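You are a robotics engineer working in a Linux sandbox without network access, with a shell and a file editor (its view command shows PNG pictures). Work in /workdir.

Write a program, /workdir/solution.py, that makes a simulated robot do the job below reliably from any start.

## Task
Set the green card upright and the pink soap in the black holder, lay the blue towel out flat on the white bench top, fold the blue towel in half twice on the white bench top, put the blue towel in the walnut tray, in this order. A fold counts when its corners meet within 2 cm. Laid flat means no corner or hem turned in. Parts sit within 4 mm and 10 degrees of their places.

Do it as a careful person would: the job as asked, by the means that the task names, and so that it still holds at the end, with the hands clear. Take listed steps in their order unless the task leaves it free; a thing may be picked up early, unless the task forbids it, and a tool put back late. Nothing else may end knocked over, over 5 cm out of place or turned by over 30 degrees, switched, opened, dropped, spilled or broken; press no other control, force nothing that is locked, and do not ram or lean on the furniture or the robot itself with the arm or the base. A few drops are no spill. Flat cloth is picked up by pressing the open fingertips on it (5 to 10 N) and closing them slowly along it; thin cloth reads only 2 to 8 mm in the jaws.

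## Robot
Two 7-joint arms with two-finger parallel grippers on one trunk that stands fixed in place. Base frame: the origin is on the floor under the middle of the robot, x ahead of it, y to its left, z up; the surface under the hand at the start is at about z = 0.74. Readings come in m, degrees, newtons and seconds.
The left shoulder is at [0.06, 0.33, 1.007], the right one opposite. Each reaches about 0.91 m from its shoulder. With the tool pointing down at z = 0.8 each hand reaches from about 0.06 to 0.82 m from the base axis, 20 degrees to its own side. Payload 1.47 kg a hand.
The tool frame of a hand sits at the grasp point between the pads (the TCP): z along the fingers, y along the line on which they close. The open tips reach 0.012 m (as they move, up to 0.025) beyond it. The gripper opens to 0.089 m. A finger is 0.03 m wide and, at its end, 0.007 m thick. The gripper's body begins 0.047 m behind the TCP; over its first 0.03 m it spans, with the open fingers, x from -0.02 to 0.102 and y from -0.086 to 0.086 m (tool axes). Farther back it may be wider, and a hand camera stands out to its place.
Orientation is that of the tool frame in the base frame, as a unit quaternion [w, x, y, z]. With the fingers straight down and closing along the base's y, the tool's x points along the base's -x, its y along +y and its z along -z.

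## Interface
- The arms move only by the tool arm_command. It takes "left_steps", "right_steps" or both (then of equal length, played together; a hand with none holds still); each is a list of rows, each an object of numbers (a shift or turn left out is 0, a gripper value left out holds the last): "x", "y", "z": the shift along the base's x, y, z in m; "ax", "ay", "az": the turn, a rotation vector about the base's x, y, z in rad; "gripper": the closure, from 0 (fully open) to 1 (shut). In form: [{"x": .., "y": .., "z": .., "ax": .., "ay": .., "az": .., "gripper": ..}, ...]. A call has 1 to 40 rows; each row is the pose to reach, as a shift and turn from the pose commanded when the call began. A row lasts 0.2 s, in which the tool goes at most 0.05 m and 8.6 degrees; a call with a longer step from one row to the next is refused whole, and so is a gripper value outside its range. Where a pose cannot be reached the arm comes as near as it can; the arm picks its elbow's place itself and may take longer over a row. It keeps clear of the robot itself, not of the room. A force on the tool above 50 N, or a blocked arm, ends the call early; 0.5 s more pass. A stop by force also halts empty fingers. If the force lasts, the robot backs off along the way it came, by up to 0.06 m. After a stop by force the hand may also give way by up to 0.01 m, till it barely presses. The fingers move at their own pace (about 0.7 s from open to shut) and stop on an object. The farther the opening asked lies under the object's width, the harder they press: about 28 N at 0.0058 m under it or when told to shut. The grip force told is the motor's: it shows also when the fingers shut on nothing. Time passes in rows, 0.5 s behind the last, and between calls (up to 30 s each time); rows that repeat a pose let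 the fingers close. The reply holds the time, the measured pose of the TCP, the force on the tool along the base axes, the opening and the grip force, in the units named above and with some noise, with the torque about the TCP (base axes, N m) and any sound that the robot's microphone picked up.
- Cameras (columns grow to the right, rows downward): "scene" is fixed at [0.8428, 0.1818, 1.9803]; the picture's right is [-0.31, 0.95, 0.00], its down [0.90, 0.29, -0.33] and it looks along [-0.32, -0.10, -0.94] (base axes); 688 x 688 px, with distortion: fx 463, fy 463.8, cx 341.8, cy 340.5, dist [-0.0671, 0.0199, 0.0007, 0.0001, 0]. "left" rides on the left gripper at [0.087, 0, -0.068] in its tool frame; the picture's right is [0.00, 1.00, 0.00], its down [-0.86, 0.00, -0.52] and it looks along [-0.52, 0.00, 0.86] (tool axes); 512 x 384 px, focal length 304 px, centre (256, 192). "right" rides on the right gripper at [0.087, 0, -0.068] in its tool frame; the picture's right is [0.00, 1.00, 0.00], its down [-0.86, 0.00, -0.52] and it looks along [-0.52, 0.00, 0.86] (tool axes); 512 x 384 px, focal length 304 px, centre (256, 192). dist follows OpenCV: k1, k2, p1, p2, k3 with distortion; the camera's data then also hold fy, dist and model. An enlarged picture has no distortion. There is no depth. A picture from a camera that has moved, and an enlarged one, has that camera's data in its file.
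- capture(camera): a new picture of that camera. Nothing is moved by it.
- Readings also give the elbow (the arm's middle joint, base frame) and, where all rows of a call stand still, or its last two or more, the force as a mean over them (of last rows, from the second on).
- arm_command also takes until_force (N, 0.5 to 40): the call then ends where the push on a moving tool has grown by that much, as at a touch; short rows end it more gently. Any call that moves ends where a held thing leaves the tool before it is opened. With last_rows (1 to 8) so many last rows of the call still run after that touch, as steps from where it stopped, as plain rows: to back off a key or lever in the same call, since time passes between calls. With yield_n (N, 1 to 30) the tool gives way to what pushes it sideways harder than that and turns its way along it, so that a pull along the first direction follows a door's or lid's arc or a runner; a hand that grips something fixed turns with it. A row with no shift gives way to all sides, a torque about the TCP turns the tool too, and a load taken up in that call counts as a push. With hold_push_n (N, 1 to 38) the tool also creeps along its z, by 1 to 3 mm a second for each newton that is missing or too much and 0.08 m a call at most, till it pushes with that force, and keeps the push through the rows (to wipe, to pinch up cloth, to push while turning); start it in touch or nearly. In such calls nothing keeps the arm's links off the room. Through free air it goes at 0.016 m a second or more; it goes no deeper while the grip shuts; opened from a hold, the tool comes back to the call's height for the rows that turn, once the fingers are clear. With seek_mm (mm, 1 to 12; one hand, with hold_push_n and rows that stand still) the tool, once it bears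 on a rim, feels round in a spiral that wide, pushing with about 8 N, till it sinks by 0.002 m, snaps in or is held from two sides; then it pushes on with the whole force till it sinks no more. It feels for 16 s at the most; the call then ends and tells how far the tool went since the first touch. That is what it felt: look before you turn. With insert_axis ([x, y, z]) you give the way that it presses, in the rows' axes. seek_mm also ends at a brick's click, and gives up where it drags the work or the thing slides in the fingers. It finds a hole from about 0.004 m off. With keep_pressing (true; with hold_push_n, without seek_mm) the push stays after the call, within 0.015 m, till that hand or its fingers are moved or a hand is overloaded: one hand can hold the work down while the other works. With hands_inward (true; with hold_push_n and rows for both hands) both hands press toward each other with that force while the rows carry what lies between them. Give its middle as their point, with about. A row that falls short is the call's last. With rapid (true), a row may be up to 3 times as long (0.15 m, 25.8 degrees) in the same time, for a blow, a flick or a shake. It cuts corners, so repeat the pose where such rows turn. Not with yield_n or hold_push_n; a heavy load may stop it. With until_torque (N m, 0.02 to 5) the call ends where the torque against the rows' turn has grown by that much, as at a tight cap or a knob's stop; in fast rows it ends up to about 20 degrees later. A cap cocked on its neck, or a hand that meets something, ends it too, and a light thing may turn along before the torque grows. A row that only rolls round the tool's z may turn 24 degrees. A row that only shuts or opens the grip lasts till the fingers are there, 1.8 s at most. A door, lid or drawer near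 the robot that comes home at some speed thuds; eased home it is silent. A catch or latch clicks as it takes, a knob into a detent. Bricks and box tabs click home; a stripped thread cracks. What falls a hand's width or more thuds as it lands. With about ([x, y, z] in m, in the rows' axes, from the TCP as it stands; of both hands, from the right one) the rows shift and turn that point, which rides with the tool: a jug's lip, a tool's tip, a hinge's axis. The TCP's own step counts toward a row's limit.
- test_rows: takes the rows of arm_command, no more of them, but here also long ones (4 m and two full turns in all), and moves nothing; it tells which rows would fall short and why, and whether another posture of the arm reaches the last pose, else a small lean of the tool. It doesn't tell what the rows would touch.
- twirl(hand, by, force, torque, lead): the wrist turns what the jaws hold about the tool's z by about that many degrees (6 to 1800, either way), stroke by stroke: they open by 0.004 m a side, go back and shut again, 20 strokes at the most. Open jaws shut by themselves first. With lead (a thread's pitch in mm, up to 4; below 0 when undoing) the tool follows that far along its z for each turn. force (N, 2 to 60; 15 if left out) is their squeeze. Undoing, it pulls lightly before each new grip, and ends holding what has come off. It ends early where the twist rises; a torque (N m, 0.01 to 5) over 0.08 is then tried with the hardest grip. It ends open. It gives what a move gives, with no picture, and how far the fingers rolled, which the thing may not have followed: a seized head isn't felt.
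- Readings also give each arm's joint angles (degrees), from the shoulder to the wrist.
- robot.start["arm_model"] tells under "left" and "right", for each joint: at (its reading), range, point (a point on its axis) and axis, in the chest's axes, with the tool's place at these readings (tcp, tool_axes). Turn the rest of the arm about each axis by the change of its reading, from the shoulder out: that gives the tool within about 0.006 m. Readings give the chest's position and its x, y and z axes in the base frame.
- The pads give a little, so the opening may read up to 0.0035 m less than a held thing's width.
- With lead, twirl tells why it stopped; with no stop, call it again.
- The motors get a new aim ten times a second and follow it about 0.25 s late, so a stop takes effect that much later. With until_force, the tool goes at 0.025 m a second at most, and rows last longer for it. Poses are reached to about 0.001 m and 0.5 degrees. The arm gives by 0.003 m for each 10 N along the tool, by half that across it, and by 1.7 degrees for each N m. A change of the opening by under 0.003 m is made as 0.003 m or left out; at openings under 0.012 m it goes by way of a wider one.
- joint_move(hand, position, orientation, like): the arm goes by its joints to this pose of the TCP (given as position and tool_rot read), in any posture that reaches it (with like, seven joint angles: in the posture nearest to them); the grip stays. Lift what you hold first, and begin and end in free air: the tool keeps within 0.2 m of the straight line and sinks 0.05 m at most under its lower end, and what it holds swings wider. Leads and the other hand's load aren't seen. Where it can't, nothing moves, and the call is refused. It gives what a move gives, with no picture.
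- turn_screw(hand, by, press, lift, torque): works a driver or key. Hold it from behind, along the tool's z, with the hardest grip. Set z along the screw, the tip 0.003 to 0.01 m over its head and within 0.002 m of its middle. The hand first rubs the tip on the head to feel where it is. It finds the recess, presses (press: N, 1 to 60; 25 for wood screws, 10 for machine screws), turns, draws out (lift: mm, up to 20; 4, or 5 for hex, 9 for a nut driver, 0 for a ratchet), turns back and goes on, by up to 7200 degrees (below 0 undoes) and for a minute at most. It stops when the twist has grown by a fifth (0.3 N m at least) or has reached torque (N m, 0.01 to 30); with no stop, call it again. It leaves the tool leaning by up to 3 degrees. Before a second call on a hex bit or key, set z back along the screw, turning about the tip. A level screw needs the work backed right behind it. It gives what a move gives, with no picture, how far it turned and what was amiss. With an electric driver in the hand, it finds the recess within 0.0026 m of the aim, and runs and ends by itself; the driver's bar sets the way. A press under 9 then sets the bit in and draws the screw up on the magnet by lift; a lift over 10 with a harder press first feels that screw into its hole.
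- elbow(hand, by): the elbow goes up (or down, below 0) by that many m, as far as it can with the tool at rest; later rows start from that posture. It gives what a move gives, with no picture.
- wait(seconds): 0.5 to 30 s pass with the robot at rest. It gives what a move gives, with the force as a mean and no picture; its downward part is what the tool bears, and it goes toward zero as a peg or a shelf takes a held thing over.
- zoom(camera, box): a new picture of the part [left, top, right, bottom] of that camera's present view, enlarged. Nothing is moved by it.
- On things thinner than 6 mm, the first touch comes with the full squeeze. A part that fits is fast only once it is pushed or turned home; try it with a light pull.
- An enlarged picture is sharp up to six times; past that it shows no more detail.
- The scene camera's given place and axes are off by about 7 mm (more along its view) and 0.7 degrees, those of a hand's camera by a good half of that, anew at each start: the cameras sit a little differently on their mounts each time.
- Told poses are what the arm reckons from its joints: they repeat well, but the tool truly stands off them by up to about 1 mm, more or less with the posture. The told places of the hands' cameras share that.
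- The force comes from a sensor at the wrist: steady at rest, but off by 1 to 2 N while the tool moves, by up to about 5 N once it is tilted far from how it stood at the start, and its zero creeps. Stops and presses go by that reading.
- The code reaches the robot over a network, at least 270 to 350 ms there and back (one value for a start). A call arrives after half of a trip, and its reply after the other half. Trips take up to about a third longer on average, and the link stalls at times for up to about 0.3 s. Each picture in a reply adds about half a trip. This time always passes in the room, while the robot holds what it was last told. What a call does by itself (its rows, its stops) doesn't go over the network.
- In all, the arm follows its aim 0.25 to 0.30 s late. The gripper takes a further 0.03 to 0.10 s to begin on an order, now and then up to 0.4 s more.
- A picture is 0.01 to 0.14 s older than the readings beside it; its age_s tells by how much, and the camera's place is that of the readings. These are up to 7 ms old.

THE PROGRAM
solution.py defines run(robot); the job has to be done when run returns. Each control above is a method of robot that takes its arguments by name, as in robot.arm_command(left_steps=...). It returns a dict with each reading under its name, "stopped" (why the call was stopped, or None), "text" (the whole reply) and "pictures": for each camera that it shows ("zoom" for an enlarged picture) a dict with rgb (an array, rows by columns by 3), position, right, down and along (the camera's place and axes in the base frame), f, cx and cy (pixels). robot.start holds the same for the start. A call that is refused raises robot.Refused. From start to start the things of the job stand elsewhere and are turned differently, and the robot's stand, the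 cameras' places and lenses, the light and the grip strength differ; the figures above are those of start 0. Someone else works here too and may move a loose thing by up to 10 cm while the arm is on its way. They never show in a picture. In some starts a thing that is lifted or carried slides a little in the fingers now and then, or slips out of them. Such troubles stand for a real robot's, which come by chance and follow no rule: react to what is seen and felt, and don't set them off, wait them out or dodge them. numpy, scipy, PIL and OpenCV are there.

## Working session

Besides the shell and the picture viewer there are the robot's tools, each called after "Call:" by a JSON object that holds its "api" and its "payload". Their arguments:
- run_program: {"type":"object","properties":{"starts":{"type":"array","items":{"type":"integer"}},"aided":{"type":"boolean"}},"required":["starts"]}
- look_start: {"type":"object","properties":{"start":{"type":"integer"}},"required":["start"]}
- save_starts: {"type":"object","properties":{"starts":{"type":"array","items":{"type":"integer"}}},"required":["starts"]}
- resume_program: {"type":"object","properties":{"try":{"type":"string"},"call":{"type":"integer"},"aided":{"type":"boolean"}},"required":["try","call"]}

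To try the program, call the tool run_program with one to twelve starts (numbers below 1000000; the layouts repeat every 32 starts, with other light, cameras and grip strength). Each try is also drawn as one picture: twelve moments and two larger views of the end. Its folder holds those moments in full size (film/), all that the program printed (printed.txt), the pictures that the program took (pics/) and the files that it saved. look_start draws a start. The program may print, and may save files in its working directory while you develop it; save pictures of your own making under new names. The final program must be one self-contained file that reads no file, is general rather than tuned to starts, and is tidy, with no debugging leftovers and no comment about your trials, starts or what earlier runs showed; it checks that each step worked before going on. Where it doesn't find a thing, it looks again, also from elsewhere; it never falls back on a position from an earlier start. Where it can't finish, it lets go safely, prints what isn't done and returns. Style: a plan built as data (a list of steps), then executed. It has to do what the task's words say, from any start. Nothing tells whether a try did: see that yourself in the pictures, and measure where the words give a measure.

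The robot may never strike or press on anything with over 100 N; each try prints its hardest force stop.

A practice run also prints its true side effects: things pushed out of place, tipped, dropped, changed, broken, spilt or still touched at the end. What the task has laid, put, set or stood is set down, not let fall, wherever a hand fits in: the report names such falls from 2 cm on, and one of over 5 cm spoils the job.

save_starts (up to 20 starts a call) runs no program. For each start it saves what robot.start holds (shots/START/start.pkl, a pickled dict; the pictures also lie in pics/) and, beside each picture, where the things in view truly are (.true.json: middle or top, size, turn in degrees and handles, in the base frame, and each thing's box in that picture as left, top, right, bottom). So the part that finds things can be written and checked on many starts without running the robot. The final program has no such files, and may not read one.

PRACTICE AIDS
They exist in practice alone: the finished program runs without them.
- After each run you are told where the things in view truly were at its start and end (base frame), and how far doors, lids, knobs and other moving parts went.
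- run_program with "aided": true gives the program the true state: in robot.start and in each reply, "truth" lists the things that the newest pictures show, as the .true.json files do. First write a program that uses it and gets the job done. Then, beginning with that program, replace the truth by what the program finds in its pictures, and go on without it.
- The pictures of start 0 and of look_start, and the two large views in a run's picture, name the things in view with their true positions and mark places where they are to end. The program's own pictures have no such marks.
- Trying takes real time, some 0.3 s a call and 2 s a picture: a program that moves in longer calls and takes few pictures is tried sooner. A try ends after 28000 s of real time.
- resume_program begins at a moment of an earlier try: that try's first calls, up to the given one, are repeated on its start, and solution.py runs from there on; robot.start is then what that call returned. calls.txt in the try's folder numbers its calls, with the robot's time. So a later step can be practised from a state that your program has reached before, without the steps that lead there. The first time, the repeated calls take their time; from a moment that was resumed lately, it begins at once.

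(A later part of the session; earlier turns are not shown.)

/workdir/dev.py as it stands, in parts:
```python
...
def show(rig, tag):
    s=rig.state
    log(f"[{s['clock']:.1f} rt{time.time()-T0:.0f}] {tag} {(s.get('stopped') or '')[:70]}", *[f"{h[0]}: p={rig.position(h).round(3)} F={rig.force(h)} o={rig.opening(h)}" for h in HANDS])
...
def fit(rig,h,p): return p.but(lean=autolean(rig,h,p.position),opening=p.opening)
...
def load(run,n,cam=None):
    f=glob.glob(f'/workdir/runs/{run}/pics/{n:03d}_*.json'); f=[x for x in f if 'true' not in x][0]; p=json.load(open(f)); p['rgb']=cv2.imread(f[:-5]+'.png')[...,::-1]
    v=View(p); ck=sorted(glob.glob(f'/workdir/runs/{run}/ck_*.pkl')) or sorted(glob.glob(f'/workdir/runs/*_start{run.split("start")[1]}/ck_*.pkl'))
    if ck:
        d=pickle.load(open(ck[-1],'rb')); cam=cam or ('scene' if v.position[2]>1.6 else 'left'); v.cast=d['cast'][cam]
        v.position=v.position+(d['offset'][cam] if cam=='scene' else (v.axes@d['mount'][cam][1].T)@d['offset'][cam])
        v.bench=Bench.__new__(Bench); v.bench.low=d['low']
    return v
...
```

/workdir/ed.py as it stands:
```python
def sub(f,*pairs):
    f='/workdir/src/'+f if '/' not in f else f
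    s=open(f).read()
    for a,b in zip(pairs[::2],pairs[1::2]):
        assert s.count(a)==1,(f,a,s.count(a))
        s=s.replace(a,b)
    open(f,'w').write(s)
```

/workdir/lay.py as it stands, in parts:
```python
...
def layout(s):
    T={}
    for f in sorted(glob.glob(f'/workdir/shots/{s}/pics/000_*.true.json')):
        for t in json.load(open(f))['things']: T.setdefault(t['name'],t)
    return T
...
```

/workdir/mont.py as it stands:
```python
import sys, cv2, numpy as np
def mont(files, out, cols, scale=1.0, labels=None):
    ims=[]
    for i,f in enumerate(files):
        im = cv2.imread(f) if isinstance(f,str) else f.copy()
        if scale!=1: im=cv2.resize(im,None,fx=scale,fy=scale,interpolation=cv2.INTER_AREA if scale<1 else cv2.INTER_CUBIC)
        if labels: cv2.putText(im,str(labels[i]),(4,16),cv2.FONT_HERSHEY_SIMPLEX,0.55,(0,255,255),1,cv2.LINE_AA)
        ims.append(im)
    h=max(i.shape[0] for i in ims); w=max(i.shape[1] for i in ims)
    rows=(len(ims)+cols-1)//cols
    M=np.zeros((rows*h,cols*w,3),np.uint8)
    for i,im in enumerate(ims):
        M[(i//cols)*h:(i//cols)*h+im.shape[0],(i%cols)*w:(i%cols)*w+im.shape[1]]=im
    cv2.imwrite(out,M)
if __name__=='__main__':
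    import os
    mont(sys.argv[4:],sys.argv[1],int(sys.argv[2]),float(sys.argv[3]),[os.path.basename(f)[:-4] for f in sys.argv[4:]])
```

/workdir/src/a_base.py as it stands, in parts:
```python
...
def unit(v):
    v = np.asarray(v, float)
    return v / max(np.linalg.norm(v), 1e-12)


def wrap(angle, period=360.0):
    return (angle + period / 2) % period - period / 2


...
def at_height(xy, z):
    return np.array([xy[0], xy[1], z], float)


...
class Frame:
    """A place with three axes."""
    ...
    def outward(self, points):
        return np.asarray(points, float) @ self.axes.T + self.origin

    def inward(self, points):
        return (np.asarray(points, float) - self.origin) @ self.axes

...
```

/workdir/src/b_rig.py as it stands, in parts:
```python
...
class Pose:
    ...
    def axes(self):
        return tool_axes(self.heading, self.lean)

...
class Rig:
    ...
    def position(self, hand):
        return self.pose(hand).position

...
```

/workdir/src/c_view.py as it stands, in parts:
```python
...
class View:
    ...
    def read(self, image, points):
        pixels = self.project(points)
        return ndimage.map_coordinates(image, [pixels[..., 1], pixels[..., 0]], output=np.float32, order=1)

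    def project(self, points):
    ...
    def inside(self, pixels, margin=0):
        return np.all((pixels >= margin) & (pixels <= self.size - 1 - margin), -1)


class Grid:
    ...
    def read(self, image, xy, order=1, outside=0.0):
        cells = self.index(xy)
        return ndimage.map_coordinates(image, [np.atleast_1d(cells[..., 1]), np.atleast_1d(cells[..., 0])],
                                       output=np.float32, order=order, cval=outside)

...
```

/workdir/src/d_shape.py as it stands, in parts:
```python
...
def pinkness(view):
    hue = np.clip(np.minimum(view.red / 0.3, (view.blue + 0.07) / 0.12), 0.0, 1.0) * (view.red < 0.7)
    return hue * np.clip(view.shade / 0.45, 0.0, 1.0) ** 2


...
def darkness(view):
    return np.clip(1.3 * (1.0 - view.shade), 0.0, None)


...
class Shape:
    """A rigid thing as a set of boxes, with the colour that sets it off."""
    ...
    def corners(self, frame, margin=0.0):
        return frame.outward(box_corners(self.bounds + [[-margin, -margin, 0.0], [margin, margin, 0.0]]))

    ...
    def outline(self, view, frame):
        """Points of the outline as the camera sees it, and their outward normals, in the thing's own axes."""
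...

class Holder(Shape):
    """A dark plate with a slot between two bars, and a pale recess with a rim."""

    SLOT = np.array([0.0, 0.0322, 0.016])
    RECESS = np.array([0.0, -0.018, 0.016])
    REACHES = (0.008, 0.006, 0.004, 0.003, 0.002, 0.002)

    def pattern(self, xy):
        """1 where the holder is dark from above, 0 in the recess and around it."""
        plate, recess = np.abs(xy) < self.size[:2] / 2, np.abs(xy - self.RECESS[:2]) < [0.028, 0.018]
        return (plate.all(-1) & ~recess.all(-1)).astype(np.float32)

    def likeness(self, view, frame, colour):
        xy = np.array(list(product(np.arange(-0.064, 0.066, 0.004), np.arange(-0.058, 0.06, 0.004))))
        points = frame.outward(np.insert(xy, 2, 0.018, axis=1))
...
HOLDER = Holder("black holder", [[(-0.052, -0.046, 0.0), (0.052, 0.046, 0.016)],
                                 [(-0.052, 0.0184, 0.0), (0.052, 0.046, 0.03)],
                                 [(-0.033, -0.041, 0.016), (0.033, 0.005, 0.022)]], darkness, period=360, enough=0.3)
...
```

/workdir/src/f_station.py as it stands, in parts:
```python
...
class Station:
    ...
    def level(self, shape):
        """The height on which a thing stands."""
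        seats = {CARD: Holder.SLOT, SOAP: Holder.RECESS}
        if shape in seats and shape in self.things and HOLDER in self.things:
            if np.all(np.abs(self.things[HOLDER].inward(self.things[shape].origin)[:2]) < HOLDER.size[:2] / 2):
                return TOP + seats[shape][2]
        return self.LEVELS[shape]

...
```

```bash
cd /workdir && ls runs/045_start34/pics | head -20; cat > t12.py <<'E'
exec(open('/workdir/dev.py').read())
from mont import mont
import sys
ims=[]
for run,n in [('045_start34',k) for k in (20,24,32,42,54,64)]:
    v=load(run,n); tj=glob.glob(f'runs/{run}/pics/{n:03d}_*.true.json')
    H=Frame.level([0.267,0.375,TOP],178)
    col=darkness(v); f,s=HOLDER.fit(v,H,col)
    print(n,(f.origin-H.origin)*1000,f.yaw,s,v.position-H.origin)
    im=np.ascontiguousarray(np.clip(255*(v.rgb[...,::-1]/255.)**0.5,0,255).astype(np.uint8))
    p,_=HOLDER.outline(v,f)
    for u in v.project(f.outward(p)): cv2.circle(im,tuple(np.round(u).astype(int).tolist()),1,(0,0,255),-1)
    ims.append(im)
mont(ims,'v/a.png',3,1)
E
python3 t12.py
```

```text
000_left.json
000_left.png
000_right.json
000_right.png
000_scene.json
000_scene.png
004_scene.json
004_scene.png
005_zoom.json
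005_zoom.png
006_zoom.json
006_zoom.png
008_left.json
008_left.png
012_right.json
012_right.png
016_zoom.json
016_zoom.png
020_zoom.json
020_zoom.png
20 [ 1.2534 -0.3853  0.0001] 177.82782427487956 0.7673246887908585 [-0.0065  0.0926  0.2078]
24 [0. 0. 0.] 178.0 0.0 [ 0.2998 -0.2198  0.2061]
32 [0.1658 0.4679 0.0003] 178.13201862466764 0.820140141312794 [ 0.09   -0.0358  0.198 ]
42 [ 1.0218 -0.7644  0.0002] 177.8213839976488 0.7586206896551724 [0.0071 0.0591 0.2232]
54 [ 0.8429 -0.4339  0.0002] 177.8243294828691 0.48374487339765176 [0.0053 0.1127 0.1983]
64 [ 0.7774 -4.8589  0.0002] 177.83438339293434 0.614257768652905 [0.0063 0.1123 0.2235]
```

View /workdir/v/a.png

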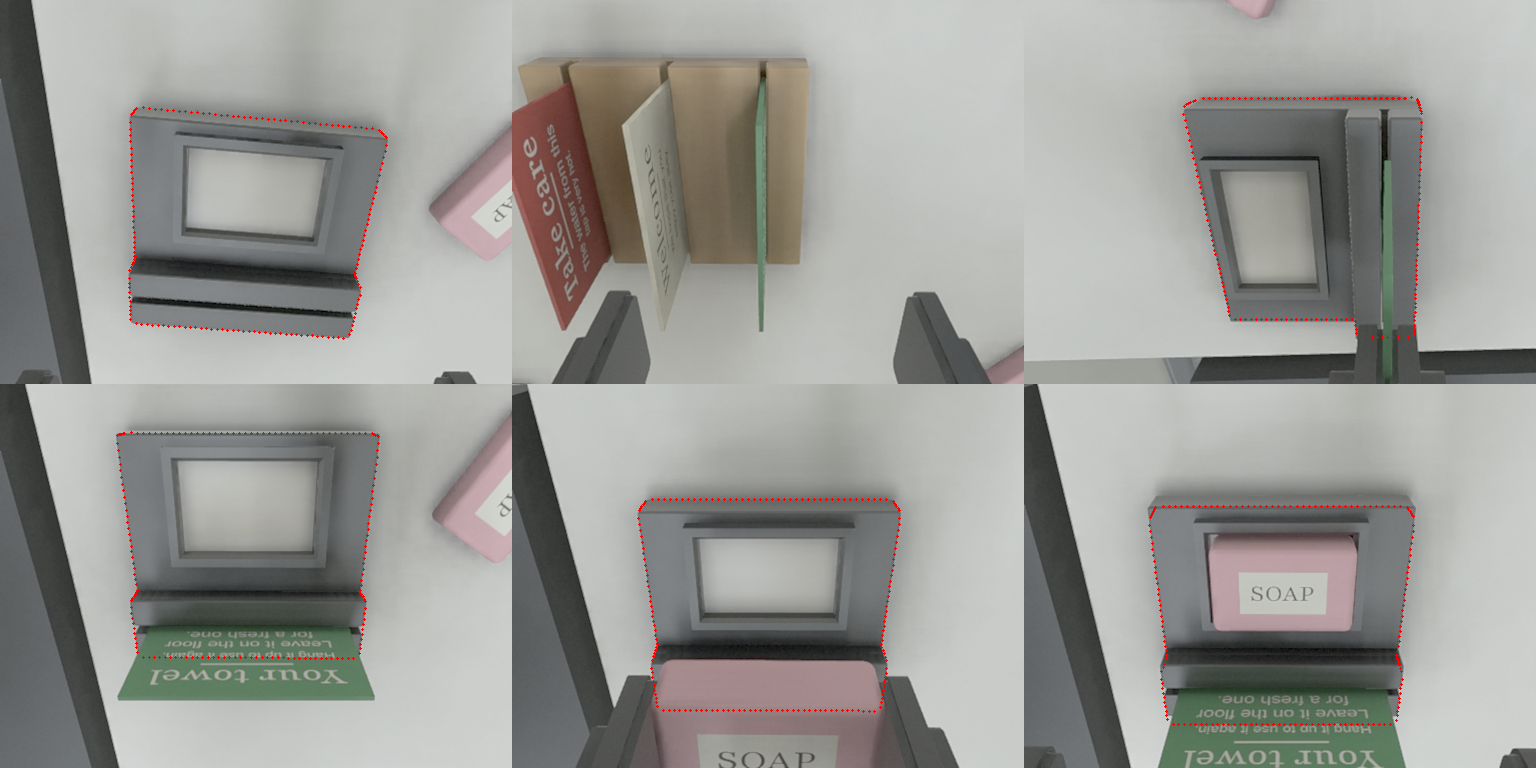

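```bash
cd /workdir && cat > t12.py <<'E'
exec(open('/workdir/dev.py').read())
from lay import layout
import sys
res={}
for run in sorted(glob.glob('runs/04[45]_start*')):
    run=run.split('/')[1]; s=int(run.split('start')[1]); T=layout(s%32)['black holder']
    H=Frame.level([*T['centre'][:2],TOP],T['yaw']); cam='right' if s%32==29 else 'left'
    for f in sorted(glob.glob(f'runs/{run}/pics/*_zoom.json')):
        n=int(f.split('/')[-1][:3]); v=load(run,n,cam)
        if v.position[2]>1.2 or not v.inside(v.project(HOLDER.corners(H))).all() or np.ptp(v.project(HOLDER.corners(H)),axis=0).max()<150: continue
        out=[]
        for cap in (9,0.8,0.65,0.5):
          es=[]
          for sh in (-0.005,0,0.005):
            col=np.minimum(darkness(v),cap)/min(cap,1)
            g=Frame(H.origin+sh*unit(at_height(v.axes[:,1],0)),H.axes)
            fr,sc=HOLDER.fit(v,g,col); e=(fr.origin-H.origin)*1000
            es.append([e@unit(at_height(-v.axes[:,1],0)),e@v.axes[:,0],sc])
          out.append(np.array(es)); res.setdefault(cap,[]).append(es)
        print(run,n,*[f"| {o[0,0]:5.1f} {o[1,0]:5.1f} {o[2,0]:5.1f} y{o[1,1]:4.1f} s{o[1,2]:.2f}" for o in out])
for cap,r in res.items():
    r=np.array(r); print(cap,np.sqrt((r[...,0]**2).mean()),np.abs(r[...,0]).max(),np.sqrt((r[...,1]**2).mean()),r[...,2].mean())
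E
python3 t12.py
```

```text
044_start34 25 |  -2.6  -3.2  -3.3 y-0.4 s0.68 |   1.3   1.3  -1.4 y-0.5 s0.72 |   1.6   1.6   1.6 y-0.5 s0.67 |  -1.9  -1.9  -1.9 y-0.5 s0.42
044_start34 35 |  -0.2  -0.2  -0.2 y 0.9 s0.88 |  -0.1  -0.1  -0.1 y 0.9 s0.90 |  -0.1  -0.1  -0.1 y 0.9 s0.81 |   0.2   0.2   0.2 y 0.5 s0.50
044_start34 47 |   0.3   0.3  -4.8 y 0.8 s0.53 |   0.4   0.4   0.5 y 0.8 s0.51 |   2.1   0.8   0.8 y 0.9 s0.46 |   4.6   4.5   4.5 y 0.9 s0.39
044_start34 57 |   0.8  -4.4  -4.4 y 0.9 s0.55 |   0.6   0.6   0.7 y 0.9 s0.60 |   2.2   2.2   2.3 y 1.1 s0.52 |   6.9   6.8   6.7 y 0.7 s0.40
044_start34 68 |   0.3  -5.0  -5.0 y 0.9 s0.41 |   1.2   1.2   1.1 y 0.9 s0.52 |   1.2   1.2   1.2 y 1.0 s0.46 |   4.7   4.6   4.2 y 1.0 s0.37
044_start34 77 |  -5.0  -5.0  -5.0 y 0.6 s0.44 |   0.6   0.6   0.7 y 0.7 s0.49 |   2.2   2.0   1.9 y 0.8 s0.45 |   4.7   4.4   1.7 y 0.8 s0.39
044_start34 85 |  -4.7  -4.7  -4.7 y 1.0 s0.44 |   0.8   0.8   0.8 y 1.0 s0.51 |   0.8   0.8   0.8 y 1.0 s0.47 |   4.4   4.1   1.3 y 1.1 s0.38
044_start34 93 |  -4.7  -4.7  -4.7 y 0.7 s0.45 |   0.5   0.5   0.5 y 0.7 s0.49 |   0.8   0.8   0.8 y 0.8 s0.46 |   5.1   4.7   2.3 y 0.5 s0.30
044_start34 103 |   0.5  -4.2  -4.2 y 0.8 s0.54 |   0.5   0.5   0.5 y 0.8 s0.59 |   4.3   4.3   4.3 y 0.8 s0.52 |   6.1   6.1   6.1 y 0.6 s0.46
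044_start34 114 |  -5.2  -5.2  -5.2 y 0.6 s0.42 |   0.6   0.7   0.7 y 0.6 s0.50 |   0.8   0.8   0.8 y 0.7 s0.47 |   4.7   4.7   3.9 y 0.8 s0.33
044_start34 123 |   0.5  -4.3  -4.3 y 0.8 s0.53 |   0.5   0.5   0.5 y 0.8 s0.59 |   3.7   3.7   3.7 y 0.9 s0.53 |   6.2   6.2   6.1 y 0.6 s0.40
044_start37 27 |  -2.7  -2.7  -2.7 y 0.0 s0.62 |  -2.6  -2.6  -2.6 y-0.0 s0.60 |  -0.4  -0.4  -0.4 y-0.0 s0.57 |  -0.5  -0.5  -0.5 y 0.1 s0.45
044_start37 38 |  -1.1  -1.1  -1.1 y-0.7 s0.75 |  -1.1  -1.1  -1.1 y-0.7 s0.72 |  -1.0  -1.0  -1.0 y-0.6 s0.65 |  -1.1  -1.1  -1.1 y-0.4 s0.54
044_start37 42 |  -2.1  -2.1  -2.1 y-0.3 s0.65 |  -1.9  -1.9  -1.8 y-0.3 s0.68 |  -0.7  -0.7  -0.7 y-0.3 s0.66 |  -0.8  -0.8  -0.8 y-0.2 s0.53
044_start37 49 |  -2.9  -2.9  -2.9 y-0.6 s0.65 |  -2.6  -2.6  -2.6 y-0.7 s0.60 |  -0.4  -0.4  -0.4 y-0.6 s0.58 |  -0.5  -0.5  -0.5 y-0.5 s0.46
044_start37 60 |  -1.5  -1.5  -1.5 y-0.4 s0.88 |  -1.4  -1.4  -1.4 y-0.4 s0.86 |  -1.4  -1.5  -1.5 y-0.3 s0.79 |  -1.5  -1.5  -1.5 y-0.0 s0.62
044_start37 87 |  -1.5  -1.5  -6.3 y-0.4 s0.64 |  -1.5  -1.5  -6.2 y-0.4 s0.68 |  -1.3  -1.3  -1.3 y-0.4 s0.56 |   3.1   3.1   3.0 y-0.1 s0.37
044_start37 96 |  -1.3  -1.3  -5.6 y-0.8 s0.80 |  -1.3  -1.3  -1.3 y-0.8 s0.80 |  -1.1  -1.1  -1.1 y-0.7 s0.63 |   4.5   4.5   4.5 y-0.5 s0.41
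044_start37 100 |  -1.5  -1.5  -6.3 y-0.3 s0.77 |  -1.5  -1.5  -1.5 y-0.3 s0.81 |  -1.5  -1.5  -1.5 y-0.4 s0.79 |  -0.8  -0.8  -0.7 y-0.1 s0.44
044_start37 107 |  -6.7  -6.7  -6.7 y-0.5 s0.52 |  -1.6  -6.6  -6.6 y-0.6 s0.51 |  -0.5  -0.5  -0.5 y-0.6 s0.55 |   3.5   0.8   0.8 y-0.3 s0.39
044_start37 115 |  -1.4  -1.4  -5.6 y-0.5 s0.64 |  -1.4  -1.4  -5.5 y-0.5 s0.66 |  -1.3  -1.2  -1.2 y-0.4 s0.54 |   4.5   4.4   1.8 y-0.3 s0.39
044_start37 124 |  -1.6  -5.8  -5.8 y-0.8 s0.63 |  -1.5  -1.5  -5.8 y-0.9 s0.72 |  -1.2  -1.2  -1.1 y-0.7 s0.53 |   4.6   2.2   2.2 y-0.6 s0.37
044_start37 127 |  -1.8  -1.8  -1.8 y-0.6 s0.84 |  -1.8  -1.8  -1.8 y-0.6 s0.86 |  -1.8  -1.8  -1.8 y-0.6 s0.86 |  -1.4  -1.4  -1.4 y-0.4 s0.50
044_start37 134 |  -5.8  -5.8  -5.8 y-0.6 s0.55 |  -1.4  -5.7  -5.7 y-0.7 s0.54 |  -1.2  -1.2  -1.2 y-0.6 s0.55 |   3.2   2.2   2.7 y-0.5 s0.34
044_start37 142 |  -5.8  -5.8  -5.8 y-0.6 s0.57 |  -5.8  -5.8  -5.8 y-0.6 s0.56 |  -1.5  -1.5  -1.5 y-0.6 s0.61 |   0.2   0.2   0.2 y-0.5 s0.37
044_start37 150 |  -1.8  -1.8  -5.9 y-0.6 s0.69 |  -1.8  -1.8  -1.8 y-0.6 s0.69 |  -1.7  -1.7  -1.7 y-0.5 s0.60 |   2.2   2.2   2.2 y-0.3 s0.37
044_start37 159 |  -1.3  -5.6  -5.6 y-0.7 s0.64 |  -1.3  -1.3  -5.4 y-0.8 s0.75 |  -1.0  -1.0  -1.0 y-0.6 s0.52 |   4.6   1.9   1.8 y-0.5 s0.38
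044_start50 27 |  -2.9  -2.9  -2.9 y 1.1 s0.66 |  -2.8  -2.8  -2.8 y 1.1 s0.64 |  -0.1  -0.1  -0.1 y 0.9 s0.62 |  -0.1  -0.1  -0.1 y 0.9 s0.52
044_start50 38 |  -0.5  -3.8  -3.8 y-0.3 s0.62 |  -0.5  -3.5  -3.6 y-0.4 s0.46 |  -0.5  -0.5  -0.5 y-0.0 s0.68 |  -0.4  -0.4  -0.4 y 0.1 s0.53
044_start50 40 |   2.9  -1.8  -1.8 y 0.9 s0.59 |   3.1   3.1  -1.4 y 1.3 s0.45 |   3.8   3.8   3.8 y 1.5 s0.39 |   4.6   4.6   0.7 y 1.6 s0.32
044_start50 52 |  -3.9  -3.9  -3.9 y-0.2 s0.61 |  -3.2  -3.5  -3.5 y-0.4 s0.43 |  -0.5  -0.5  -0.5 y-0.0 s0.67 |  -0.3  -0.3  -0.3 y 0.1 s0.54
044_start50 55 |   2.4  -1.8  -1.8 y 0.9 s0.64 |   3.1   3.0  -1.5 y 1.3 s0.47 |   3.8   3.8   3.8 y 1.5 s0.40 |   5.0   5.0   4.9 y 1.6 s0.33
044_start50 66 |  -3.6  -3.6  -3.6 y-0.4 s0.61 |  -0.2  -3.5  -3.5 y-0.4 s0.49 |  -0.3  -0.3  -0.3 y-0.1 s0.67 |  -0.1  -0.1  -0.1 y 0.0 s0.55
044_start50 77 |  -0.1  -0.1  -0.2 y 0.0 s0.87 |  -0.2  -0.2  -0.2 y 0.1 s0.76 |  -0.2  -0.2  -0.2 y 0.2 s0.70 |   0.2   0.2   0.2 y 0.3 s0.46
044_start50 79 |  -0.5  -3.4  -3.5 y-0.0 s0.62 |  -0.5  -0.5  -0.5 y 0.2 s0.70 |  -0.5  -0.5  -0.5 y 0.3 s0.68 |  -0.4  -0.4  -0.4 y 0.5 s0.48
044_start50 87 |   3.0  -1.8  -1.8 y 0.8 s0.60 |   3.3   3.3  -1.4 y 1.2 s0.47 |   3.9   3.9   3.9 y 1.4 s0.39 |   4.5   4.5   0.1 y 1.5 s0.31
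044_start50 96 |   2.8  -2.2  -2.2 y 1.2 s0.60 |   3.2   3.2  -1.9 y 1.3 s0.52 |   4.0   4.0   4.0 y 1.3 s0.44 |   0.1   0.1   0.1 y 1.5 s0.41
044_start50 106 |  -1.0  -1.0  -1.0 y-0.9 s0.75 |  -1.0  -1.0  -1.0 y-0.9 s0.75 |  -1.0  -1.0  -1.0 y-0.9 s0.69 |  -0.9  -0.9  -0.9 y-0.7 s0.58
044_start50 135 |  -1.1  -1.1  -1.1 y-0.2 s0.66 |  -1.0  -1.0  -1.0 y-0.3 s0.67 |  -0.9  -0.9  -0.9 y-0.1 s0.51 |   2.5   2.4   2.2 y-0.0 s0.36
044_start50 144 |  -0.6  -0.6  -4.7 y-0.3 s0.75 |  -0.5  -0.5  -0.5 y-0.4 s0.75 |  -0.4  -0.4  -0.4 y-0.3 s0.66 |   2.8   2.8   2.2 y-0.1 s0.36
044_start61 24 |  -2.6  -2.6  -2.6 y 0.4 s0.65 |  -2.6  -2.6  -2.6 y 0.4 s0.67 |   0.1   0.1   0.1 y 0.3 s0.83 |   0.0   0.0   0.0 y 0.3 s0.53
044_start61 36 |   6.2   6.1  -3.5 y-0.4 s0.58 |   6.2   6.2  -4.8 y-0.3 s0.57 |   6.2   6.2  -5.0 y-0.3 s0.52 |   5.9   5.9  -5.3 y-0.2 s0.37
044_start61 39 |   1.5   1.5   1.5 y-2.7 s0.47 |   1.6   1.6   1.6 y-2.8 s0.41 |   2.2   2.2   2.2 y-2.9 s0.42 |   1.3   1.3   1.3 y-2.4 s0.38
044_start61 47 |   0.1   0.1   0.1 y-4.3 s0.42 |   0.4   0.4   0.4 y-4.7 s0.37 |   4.8  -0.5  -0.6 y-3.4 s0.41 |   5.2   5.2  -0.8 y-3.1 s0.39
044_start61 58 |   6.5   6.5  -2.8 y-0.2 s0.52 |   6.5   6.5  -5.2 y-0.2 s0.52 |   6.5   6.5  -5.3 y-0.2 s0.49 |   6.4   6.4  -5.4 y-0.0 s0.37
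044_start61 62 |   1.2   1.3   1.1 y-3.1 s0.50 |   1.1   1.1   1.1 y-3.0 s0.44 |   1.1   1.1   1.1 y-2.9 s0.42 |   6.5   1.0   1.0 y-2.7 s0.38
044_start61 69 |   0.6   0.6   0.6 y-4.8 s0.41 |   0.7   0.7   0.7 y-5.0 s0.39 |  -1.0   0.2   0.2 y-3.6 s0.36 |   5.3   5.3  -0.6 y-2.9 s0.42
044_start61 79 |   6.5   6.5  -2.7 y 0.0 s0.51 |   6.5   6.5  -5.5 y 0.1 s0.51 |   6.5   6.5  -5.7 y 0.1 s0.50 |   6.6   6.6  -5.9 y 0.2 s0.37
044_start61 93 |  -0.5  -0.5  -0.5 y-0.0 s0.32 |   7.7   7.7   8.0 y-3.2 s0.20 |  10.0  10.1   8.2 y-0.2 s0.27 |  10.7  10.7  10.7 y 0.0 s0.23
044_start61 101 |   8.3  -1.5  -1.5 y 0.3 s0.29 |   8.8   8.9 -12.8 y-0.2 s0.24 |  10.2   8.9 -12.6 y-3.0 s0.14 |   8.8   9.4 -12.6 y 0.3 s0.21
044_start61 110 |   0.2   0.2  -3.2 y-0.3 s0.49 |   9.1   8.7  -7.0 y-0.4 s0.34 |   9.6   9.6   9.6 y-0.4 s0.41 |  10.6  10.6  10.6 y-0.3 s0.34
044_start61 113 |   6.1   6.6   4.5 y-0.1 s0.24 |   8.1   9.0   9.3 y-0.3 s0.23 |  10.4  10.5  10.4 y 0.1 s0.21 |   3.8   3.8   3.8 y 0.2 s0.24
044_start61 120 |   4.5  -0.9  -0.9 y 0.7 s0.31 |   9.1   9.1 -11.8 y 0.5 s0.27 |   9.3   9.1 -11.4 y-1.0 s0.10 |   9.1   9.6 -11.6 y 0.7 s0.22
044_start61 128 |  -1.3  -1.3  -1.3 y 0.8 s0.32 |   8.9   8.9  -9.4 y 0.7 s0.25 |   9.0  -9.6  -9.6 y 1.3 s0.25 |   8.5  -9.7  -9.7 y 1.4 s0.25
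044_start61 138 |   7.4  -0.2  -4.0 y 0.3 s0.45 |   9.5   8.8  -7.8 y-2.0 s0.26 |   9.8   9.8   9.8 y 0.2 s0.41 |  10.3  10.3   3.6 y 0.3 s0.29
044_start61 148 |   6.8  -1.3  -1.3 y 0.4 s0.30 |   9.0   9.0  -9.3 y 0.2 s0.25 |   9.6  -9.4  -9.4 y 0.8 s0.26 |   8.7  -9.6  -9.6 y 1.0 s0.25
044_start61 158 |   0.4   0.4  -3.5 y 0.3 s0.47 |   9.3   9.2  -6.4 y 0.0 s0.33 |  10.0  10.0  10.0 y 0.2 s0.35 |  10.6   4.1   4.0 y 0.4 s0.25
045_start34 16 |  -1.8  -7.7  -7.6 y-2.1 s0.65 |  -1.8  -7.6  -7.6 y-2.2 s0.64 |  -1.9  -1.8  -7.5 y 0.7 s0.83 |  -1.9  -1.9  -1.9 y 1.2 s0.49
045_start34 20 |  -0.4  -0.4  -0.5 y 1.2 s0.77 |  -0.4  -0.4  -0.4 y 1.2 s0.78 |  -0.4  -0.4  -0.4 y 1.3 s0.77 |  -0.6  -0.6  -0.6 y 0.9 s0.60
045_start34 32 |   0.9   0.1  -3.6 y-0.5 s0.82 |   0.9   0.9   0.9 y-0.5 s0.75 |   1.4   1.4   1.4 y-0.5 s0.72 |   3.3   3.3   3.2 y-1.1 s0.38
045_start34 42 |  -0.7  -0.7  -0.7 y 1.0 s0.76 |  -0.7  -0.7  -0.7 y 1.1 s0.76 |  -0.5  -0.5  -0.5 y 1.1 s0.73 |   3.1  -0.4  -0.4 y 0.8 s0.52
045_start34 54 |  -0.4  -0.4  -5.3 y 0.9 s0.48 |   0.0   0.0   0.0 y 0.9 s0.47 |   0.3   0.3   0.3 y 1.0 s0.46 |   4.7   4.6   0.7 y 0.8 s0.35
045_start34 64 |   1.1  -4.8  -4.8 y 1.0 s0.61 |  -0.1  -0.1  -0.1 y 1.0 s0.54 |   2.3   2.3   2.2 y 1.0 s0.51 |   5.2   5.2   5.1 y 0.8 s0.45
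045_start34 75 |  -5.2  -5.2  -5.2 y 0.9 s0.48 |   0.0   0.0   0.0 y 1.0 s0.51 |   0.3   0.3   0.3 y 1.0 s0.48 |   3.8   3.7   3.3 y 1.1 s0.41
045_start34 83 |  -5.1  -5.0  -5.0 y 0.7 s0.48 |  -0.3  -0.3  -0.3 y 0.7 s0.51 |   0.5   0.3   0.4 y 0.8 s0.47 |   2.7   2.7   2.8 y 0.8 s0.42
045_start34 91 |  -4.9  -4.9  -4.9 y 0.8 s0.48 |  -0.2  -0.2  -0.2 y 0.7 s0.51 |   0.8   0.8   0.9 y 0.8 s0.46 |   1.9   1.3   0.7 y 0.8 s0.39
045_start34 100 |  -4.8  -4.8  -4.8 y 0.9 s0.48 |  -0.2  -0.2  -0.2 y 0.9 s0.49 |   0.9   1.1   1.1 y 0.9 s0.46 |   2.4   0.5   0.4 y 0.9 s0.39
045_start34 108 |  -4.6  -4.6  -4.6 y 0.8 s0.49 |  -0.2  -0.2  -0.2 y 0.9 s0.50 |   0.1   0.1   0.1 y 0.9 s0.44 |   2.2   0.6   0.5 y 0.8 s0.36
045_start37 17 |   0.5   0.5   0.5 y 0.3 s0.99 |   0.5   0.5   0.5 y 0.4 s0.93 |   0.6   0.6   0.6 y 0.5 s0.80 |   0.9   0.9   0.9 y 0.7 s0.46
045_start37 19 |  -0.3  -0.3  -0.3 y-0.6 s0.93 |  -0.3  -0.3  -0.3 y-0.6 s0.94 |  -0.4  -0.4  -0.4 y-0.6 s0.86 |  -0.3  -0.3  -0.3 y-0.4 s0.55
045_start37 22 |   0.2   0.2   0.2 y-1.0 s0.82 |   0.3   0.3   0.3 y-1.0 s0.82 |   0.7   0.7   0.7 y-0.9 s0.74 |   0.5   0.5   0.5 y-0.3 s0.44
045_start37 32 |  -0.7  -0.7  -0.7 y-0.0 s0.71 |  -0.5  -0.5  -0.5 y-0.1 s0.71 |   0.6   0.6   0.6 y 0.1 s0.55 |   0.5   0.5   0.5 y 0.4 s0.41
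045_start37 42 |   0.9   0.9   0.9 y-0.9 s0.76 |   0.9   0.9   0.9 y-0.8 s0.73 |   0.9   0.9   0.9 y-0.6 s0.62 |   0.9   0.9   0.9 y-0.3 s0.53
045_start37 70 |   0.5   0.5   0.3 y-1.1 s0.66 |   0.5   0.5   0.5 y-1.1 s0.66 |   0.6   0.6   0.6 y-1.0 s0.59 |   4.4   4.3   4.1 y-0.6 s0.34
045_start37 80 |   0.5   0.5  -4.0 y-1.0 s0.79 |   0.5   0.5   0.5 y-1.0 s0.79 |   0.6   0.6   0.6 y-0.6 s0.58 |   5.1   5.1   5.0 y-0.3 s0.41
045_start50 16 |   1.1   1.1   1.1 y 0.3 s0.79 |   1.0   1.0   1.0 y 0.4 s0.68 |   3.4   3.4   3.4 y 0.4 s0.48 |   4.1   4.1   4.0 y 0.7 s0.32
045_start50 19 |  -1.4  -1.4  -1.4 y 4.1 s0.53 |  -1.4  -1.4  -1.4 y 3.9 s0.51 |   1.5   2.8   1.5 y 4.4 s0.25 |   1.3   1.3   1.3 y 1.8 s0.33
045_start50 21 |   0.3   0.3   0.3 y 3.0 s0.58 |   0.4   0.4   0.4 y 3.0 s0.57 |   2.7   2.7   2.3 y 6.5 s0.51 |   1.2   1.2   1.2 y 1.7 s0.37
045_start50 23 |  -0.1  -0.1  -0.1 y 3.1 s0.56 |  -0.1  -0.1  -0.1 y 3.1 s0.54 |  -0.1  -0.1  -0.1 y 2.8 s0.51 |   1.4   1.4   1.4 y 1.7 s0.38
045_start50 26 |   0.5   0.5   0.5 y 0.4 s0.75 |   0.5   0.5   0.5 y 0.5 s0.66 |   3.2   3.2   3.2 y 0.1 s0.51 |   5.4   5.4   5.2 y 0.3 s0.30
045_start50 28 |   1.2   1.2   1.2 y 0.3 s0.84 |   1.1   1.1   1.1 y 0.4 s0.71 |   3.4   3.4   3.4 y 0.2 s0.48 |   5.2   4.6   3.9 y 0.4 s0.28
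045_start50 31 |  -1.0  -1.0  -1.0 y 4.6 s0.58 |  -1.1  -1.1  -1.1 y 4.3 s0.53 |   2.1   2.0   2.0 y 2.1 s0.36 |   1.8   1.8   1.8 y 2.0 s0.34
045_start50 33 |   0.4   0.4   0.4 y 3.0 s0.57 |   0.4   0.5   0.4 y 3.1 s0.57 |   3.0   3.0   3.0 y 6.7 s0.53 |   1.2   1.2   1.2 y 1.8 s0.39
045_start50 46 |   2.2   2.2   2.2 y 1.1 s0.57 |   2.5   2.5   2.5 y 2.5 s0.50 |   8.5   8.5   8.5 y 2.5 s0.43 |   9.4   2.8   2.8 y 2.7 s0.35
045_start50 57 |   3.5   3.5  -5.9 y-0.3 s0.81 |   3.6   3.6  -0.3 y-0.4 s0.76 |   3.6   3.6   3.6 y 0.1 s0.60 |   3.5   3.5   3.5 y 0.6 s0.61
045_start50 60 |   0.4   0.4   0.4 y 0.3 s0.55 |   0.4   0.4   0.4 y 0.4 s0.51 |   3.7   3.7   0.6 y-0.3 s0.56 |   5.0   5.0   5.0 y 0.1 s0.35
045_start50 64 |  -1.2  -1.2  -1.2 y 4.9 s0.58 |  -0.9  -0.9  -0.9 y 5.0 s0.52 |   4.4   3.8   3.6 y 6.0 s0.34 |   4.7   1.5   1.5 y 1.8 s0.29
045_start50 67 |   0.2   0.2   0.2 y 3.4 s0.58 |   0.2   0.2   0.2 y 3.3 s0.56 |   2.5   2.5   2.5 y 6.7 s0.51 |   4.5   1.3   1.3 y 1.9 s0.34
045_start50 92 |   2.8   2.8   2.8 y-0.1 s0.67 |   2.8   2.8   2.8 y-0.1 s0.59 |   3.0   3.0   3.0 y 0.6 s0.48 |   7.0   7.0 -12.9 y 1.1 s0.33
045_start50 102 |   3.1   3.1  -1.4 y-0.1 s0.80 |   3.1   3.1   3.1 y-0.1 s0.78 |   3.2   3.2   3.2 y 0.4 s0.55 |   5.3   5.3   5.3 y 0.6 s0.31
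045_start61 17 |   1.7   1.7   1.7 y-1.8 s0.70 |   1.6   1.6   1.6 y-1.8 s0.62 |   1.9   1.9   1.9 y-2.0 s0.57 |   1.6   1.6   1.6 y-2.2 s0.50
045_start61 20 |  -1.9  -1.9  -1.9 y-0.2 s0.60 |  -1.9  -1.9  -1.9 y-0.2 s0.56 |   0.2   0.1  -0.1 y 0.2 s0.63 |   0.0   0.0  -0.1 y 0.4 s0.48
045_start61 30 |  -2.8  -2.8  -2.8 y-0.4 s0.68 |  -2.7  -2.7  -2.7 y-0.4 s0.69 |   0.1   0.1   0.1 y-0.5 s0.81 |   0.8   0.8   0.8 y-0.1 s0.41
045_start61 42 |   6.9   6.9  -2.2 y-0.2 s0.51 |   7.0   7.0  -5.0 y-0.2 s0.51 |   7.0   7.0  -5.1 y-0.1 s0.47 |   6.9   6.9  -5.1 y-0.0 s0.34
045_start61 45 |   3.2   3.2   3.2 y-0.1 s0.51 |   3.5   3.5  -4.2 y-0.1 s0.37 |  11.8   5.4 -13.1 y-0.3 s0.25 |  12.4  12.4  12.4 y-1.0 s0.19
045_start61 49 |   5.3  -1.8  -1.8 y-8.0 s0.67 |   5.3  -1.8  -1.8 y-8.1 s0.69 |   5.3   5.3  -1.7 y-6.6 s0.58 |   5.6   5.6   5.6 y-6.1 s0.43
045_start61 52 |   1.8   1.8   2.1 y-3.4 s0.47 |   2.1   2.1   2.3 y-3.5 s0.46 |   2.3   2.3   2.3 y-3.3 s0.43 |   6.7   1.5   1.5 y-2.9 s0.37
045_start61 59 |   1.5   1.5   1.5 y-4.3 s0.40 |   1.5   1.5   1.5 y-3.8 s0.36 |   1.8   1.8   1.8 y-3.8 s0.36 |   5.8   5.8   0.4 y-3.2 s0.43
045_start61 69 |   6.6   6.6  -2.7 y-0.4 s0.52 |   6.6   6.6  -4.7 y-0.4 s0.52 |   6.7   6.7  -4.8 y-0.4 s0.46 |   6.7   6.7  -5.0 y-0.2 s0.33
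045_start61 73 |   1.9   1.9   2.0 y-3.0 s0.50 |   2.1   2.1   2.2 y-3.1 s0.45 |   2.5   2.5   2.5 y-3.1 s0.43 |   6.7   1.5   1.5 y-2.6 s0.37
045_start61 81 |   1.2   1.2   1.2 y-4.6 s0.39 |   1.2   1.2   1.2 y-4.2 s0.35 |  -0.1   0.9  -0.1 y-3.6 s0.35 |   6.6   6.6  -0.1 y-3.4 s0.35
045_start61 91 |   7.1   7.1  -2.1 y-0.7 s0.53 |   7.1   7.1  -4.2 y-0.7 s0.52 |   7.2   7.1  -4.3 y-0.6 s0.47 |   6.9   0.1   0.1 y-0.2 s0.28
045_start61 102 |   4.2  -0.9  -0.9 y 0.1 s0.31 |  10.1  10.0  10.0 y-0.1 s0.25 |  10.3  10.3  10.4 y-0.2 s0.27 |  10.5  10.5  10.5 y-0.0 s0.21
045_start61 112 |   0.4   0.4  -5.4 y-0.3 s0.47 |   9.9   0.7  -6.6 y-0.3 s0.29 |  10.1  10.1   2.2 y-0.4 s0.42 |  10.9   4.2   4.2 y-0.2 s0.25
9 3.2965288371482036 8.34375804038973 1.7982587744968814 0.5818498853195749
0.8 3.7830522243312736 12.751586216633855 1.8049990665104707 0.5606461429942908
0.65 4.175546496535843 13.109429556864047 1.909174159368585 0.5184467414888511
0.5 4.6418284904559295 12.863937615285886 1.4097830690675883 0.3881207246040205
```

```bash
cd /workdir && sed -n 14,20p runs/045_start61/calls.txt | cut -c1-200; cat runs/045_start61/pics/017_zoom.json | head -c 600; python3 - <<'E'
from ed import sub
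sub('d_shape.py','''class Holder(Shape):
    """A dark plate with a slot between two bars, and a pale recess with a rim."""

    SLOT = np.array([0.0, 0.0322, 0.016])
    RECESS = np.array([0.0, -0.018, 0.016])
    REACHES = (0.008, 0.006, 0.004, 0.003, 0.002, 0.002)
''','''class Hollow(Shape):
    """The floor of a hollow, as far as its rim lets it show."""

    REACHES = (0.009, 0.006, 0.003, 0.002)

    def outline(self, view, frame):
        eye, found = frame.inward(view.position), []
        for axis, side in product((0, 1), (0, 1)):
            normal = (2 * side - 1) * np.eye(3)[axis]
            line = np.linspace(*self.bounds, 24)[3:-3]
            line[:, axis] = self.bounds[side, axis]
            line[:, 2] = self.bounds[int((eye - line[0]) @ normal > 0), 2]
            found += [np.r_[point, normal] for point in line]
        return np.hsplit(np.array(found), 2)


class Holder(Shape):
    """A dark plate with a slot between two bars, and a pale recess with a rim."""

    SLOT = np.array([0.0, 0.0322, 0.016])
    RECESS = np.array([0.0, -0.018, 0.016])
    FLOOR = Hollow("recess", [RECESS + [(-0.029, -0.019, 0.0), (0.029, 0.019, 0.006)]], None)
    REACHES = (0.008, 0.006, 0.004, 0.003, 0.002, 0.002)

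    def find(self, view, z, bench, last=None):
        frame = super().find(view, z, bench, last)
        if not frame or view.read(pinkness(view), frame.outward([self.RECESS]))[0] > 0.3:
            return frame
        closer, share = self.FLOOR.fit(view, frame, view.shade, self.LEVEL[:5] + (0.01,))
        return closer if share > 0.7 else frame
''')
E
cat > t12.py <<'E'
exec(open('/workdir/dev.py').read())
from lay import layout
import sys,re
res={}
for run in sorted(glob.glob('runs/04[45]_start*')):
    run=run.split('/')[1]; s=int(run.split('start')[1]); T=layout(s%32)['black holder']
    H=Frame.level([*T['centre'][:2],TOP],T['yaw']); rows=[]
    for f in sorted(glob.glob(f'runs/{run}/pics/*_zoom.json')):
        n=int(f.split('/')[-1][:3]); v=load(run,n,'left')
        if v.position[2]>1.2 or not v.inside(v.project(HOLDER.corners(H))).all() or np.ptp(v.project(HOLDER.corners(H)),axis=0).max()<150: continue
        if s==61: continue
        if v.read(pinkness(v),H.outward(Holder.RECESS+np.array([[0.02,0,0],[-0.02,0,0]]))).max()>0.3: continue
        fr,sc=HOLDER.fit(v,H,darkness(v)); out=[]
        for hx,hy in ((0.028,0.018),(0.029,0.019),(0.0295,0.0195)):
            S=Hollow('r',[Holder.RECESS+[(-hx,-hy,0),(hx,hy,0.006)]],None)
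            f2,s2=S.fit(v,fr,v.shade,Shape.LEVEL[:5]+(0.01,)); e=(f2.origin-H.origin)*1000
            out+=[e@unit(at_height(-v.axes[:,1],0)),e@v.axes[:,0],wrap(f2.yaw-H.yaw),s2]
        rows.append(out)
    if rows: r=np.array(rows); print(run,len(r),'\n mean',r.mean(0).round(2),'\n sd  ',r.std(0).round(2),'\n max ',np.abs(r).max(0).round(2))
E
python3 t12.py
```

```text
14 35.3 s arm_command
15 35.6 s zoom
16 38.4 s arm_command
17 38.7 s zoom
18 40.8 s arm_command
19 42.9 s arm_command
20 45.1 s arm_command
{"position": [0.4142, 0.0718, 0.942], "right": [0.8729, 0.4878, -0.0027], "down": [0.4195, -0.7482, 0.514], "along": [0.2487, -0.4497, -0.8578], "f": 412.0, "cx": 287.2, "cy": 260.1, "age_s": 0.034}044_start34 8 
 mean [ 0.14  0.46 -0.22  0.85  0.2   0.61 -0.23  0.95  0.2   0.82 -0.25  0.83] 
 sd   [0.6  0.53 0.07 0.18 0.4  0.47 0.06 0.08 0.38 0.48 0.07 0.08] 
 max  [1.34 0.93 0.34 1.   0.82 1.17 0.36 1.   0.82 1.78 0.41 0.93]
044_start37 11 
 mean [-0.9  -0.39  0.49  0.93 -0.93 -0.82  0.5   0.86 -0.92 -1.16  0.5   0.65] 
 sd   [0.43 0.16 0.08 0.07 0.43 0.44 0.07 0.12 0.43 0.72 0.08 0.3 ] 
 max  [1.49 0.65 0.6  1.   1.52 1.29 0.62 1.   1.52 1.89 0.63 0.99]
044_start50 12 
 mean [-0.05  0.2   0.67  0.97 -0.02  0.2   0.67  0.95  0.17  0.14  0.69  0.78] 
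 sd   [0.36 0.69 0.16 0.09 0.33 0.67 0.14 0.11 0.69 0.75 0.17 0.31] 
 max  [0.64 1.08 0.99 1.   0.67 1.09 1.05 1.   2.19 1.1  1.04 1.  ]
045_start34 10 
 mean [-0.23  0.62 -0.14  0.94 -0.19  0.78 -0.17  0.95  0.1   1.09 -0.19  0.67] 
 sd   [0.68 0.48 0.12 0.09 0.62 0.43 0.1  0.07 0.96 0.46 0.12 0.15] 
 max  [1.84 1.16 0.29 0.99 1.87 1.37 0.32 0.99 2.33 2.06 0.36 0.75]
045_start37 6 
 mean [ 1.01 -0.49  0.42  0.85  0.98 -0.63  0.44  0.95  0.97 -0.74  0.43  0.85] 
 sd   [0.27 0.32 0.05 0.14 0.29 0.54 0.05 0.1  0.3  0.72 0.06 0.18] 
 max  [1.34 0.92 0.46 1.   1.33 1.69 0.5  1.   1.32 2.25 0.51 1.  ]
045_start50 14 
 mean [2.93 1.11 0.54 0.66 2.92 1.06 0.55 0.98 2.89 1.03 0.55 0.9 ] 
 sd   [0.4  1.21 0.23 0.24 0.41 1.25 0.16 0.03 0.4  1.36 0.2  0.12] 
 max  [3.83 2.41 1.12 1.   3.82 2.38 0.88 1.   3.81 2.41 0.98 1.  ]
```

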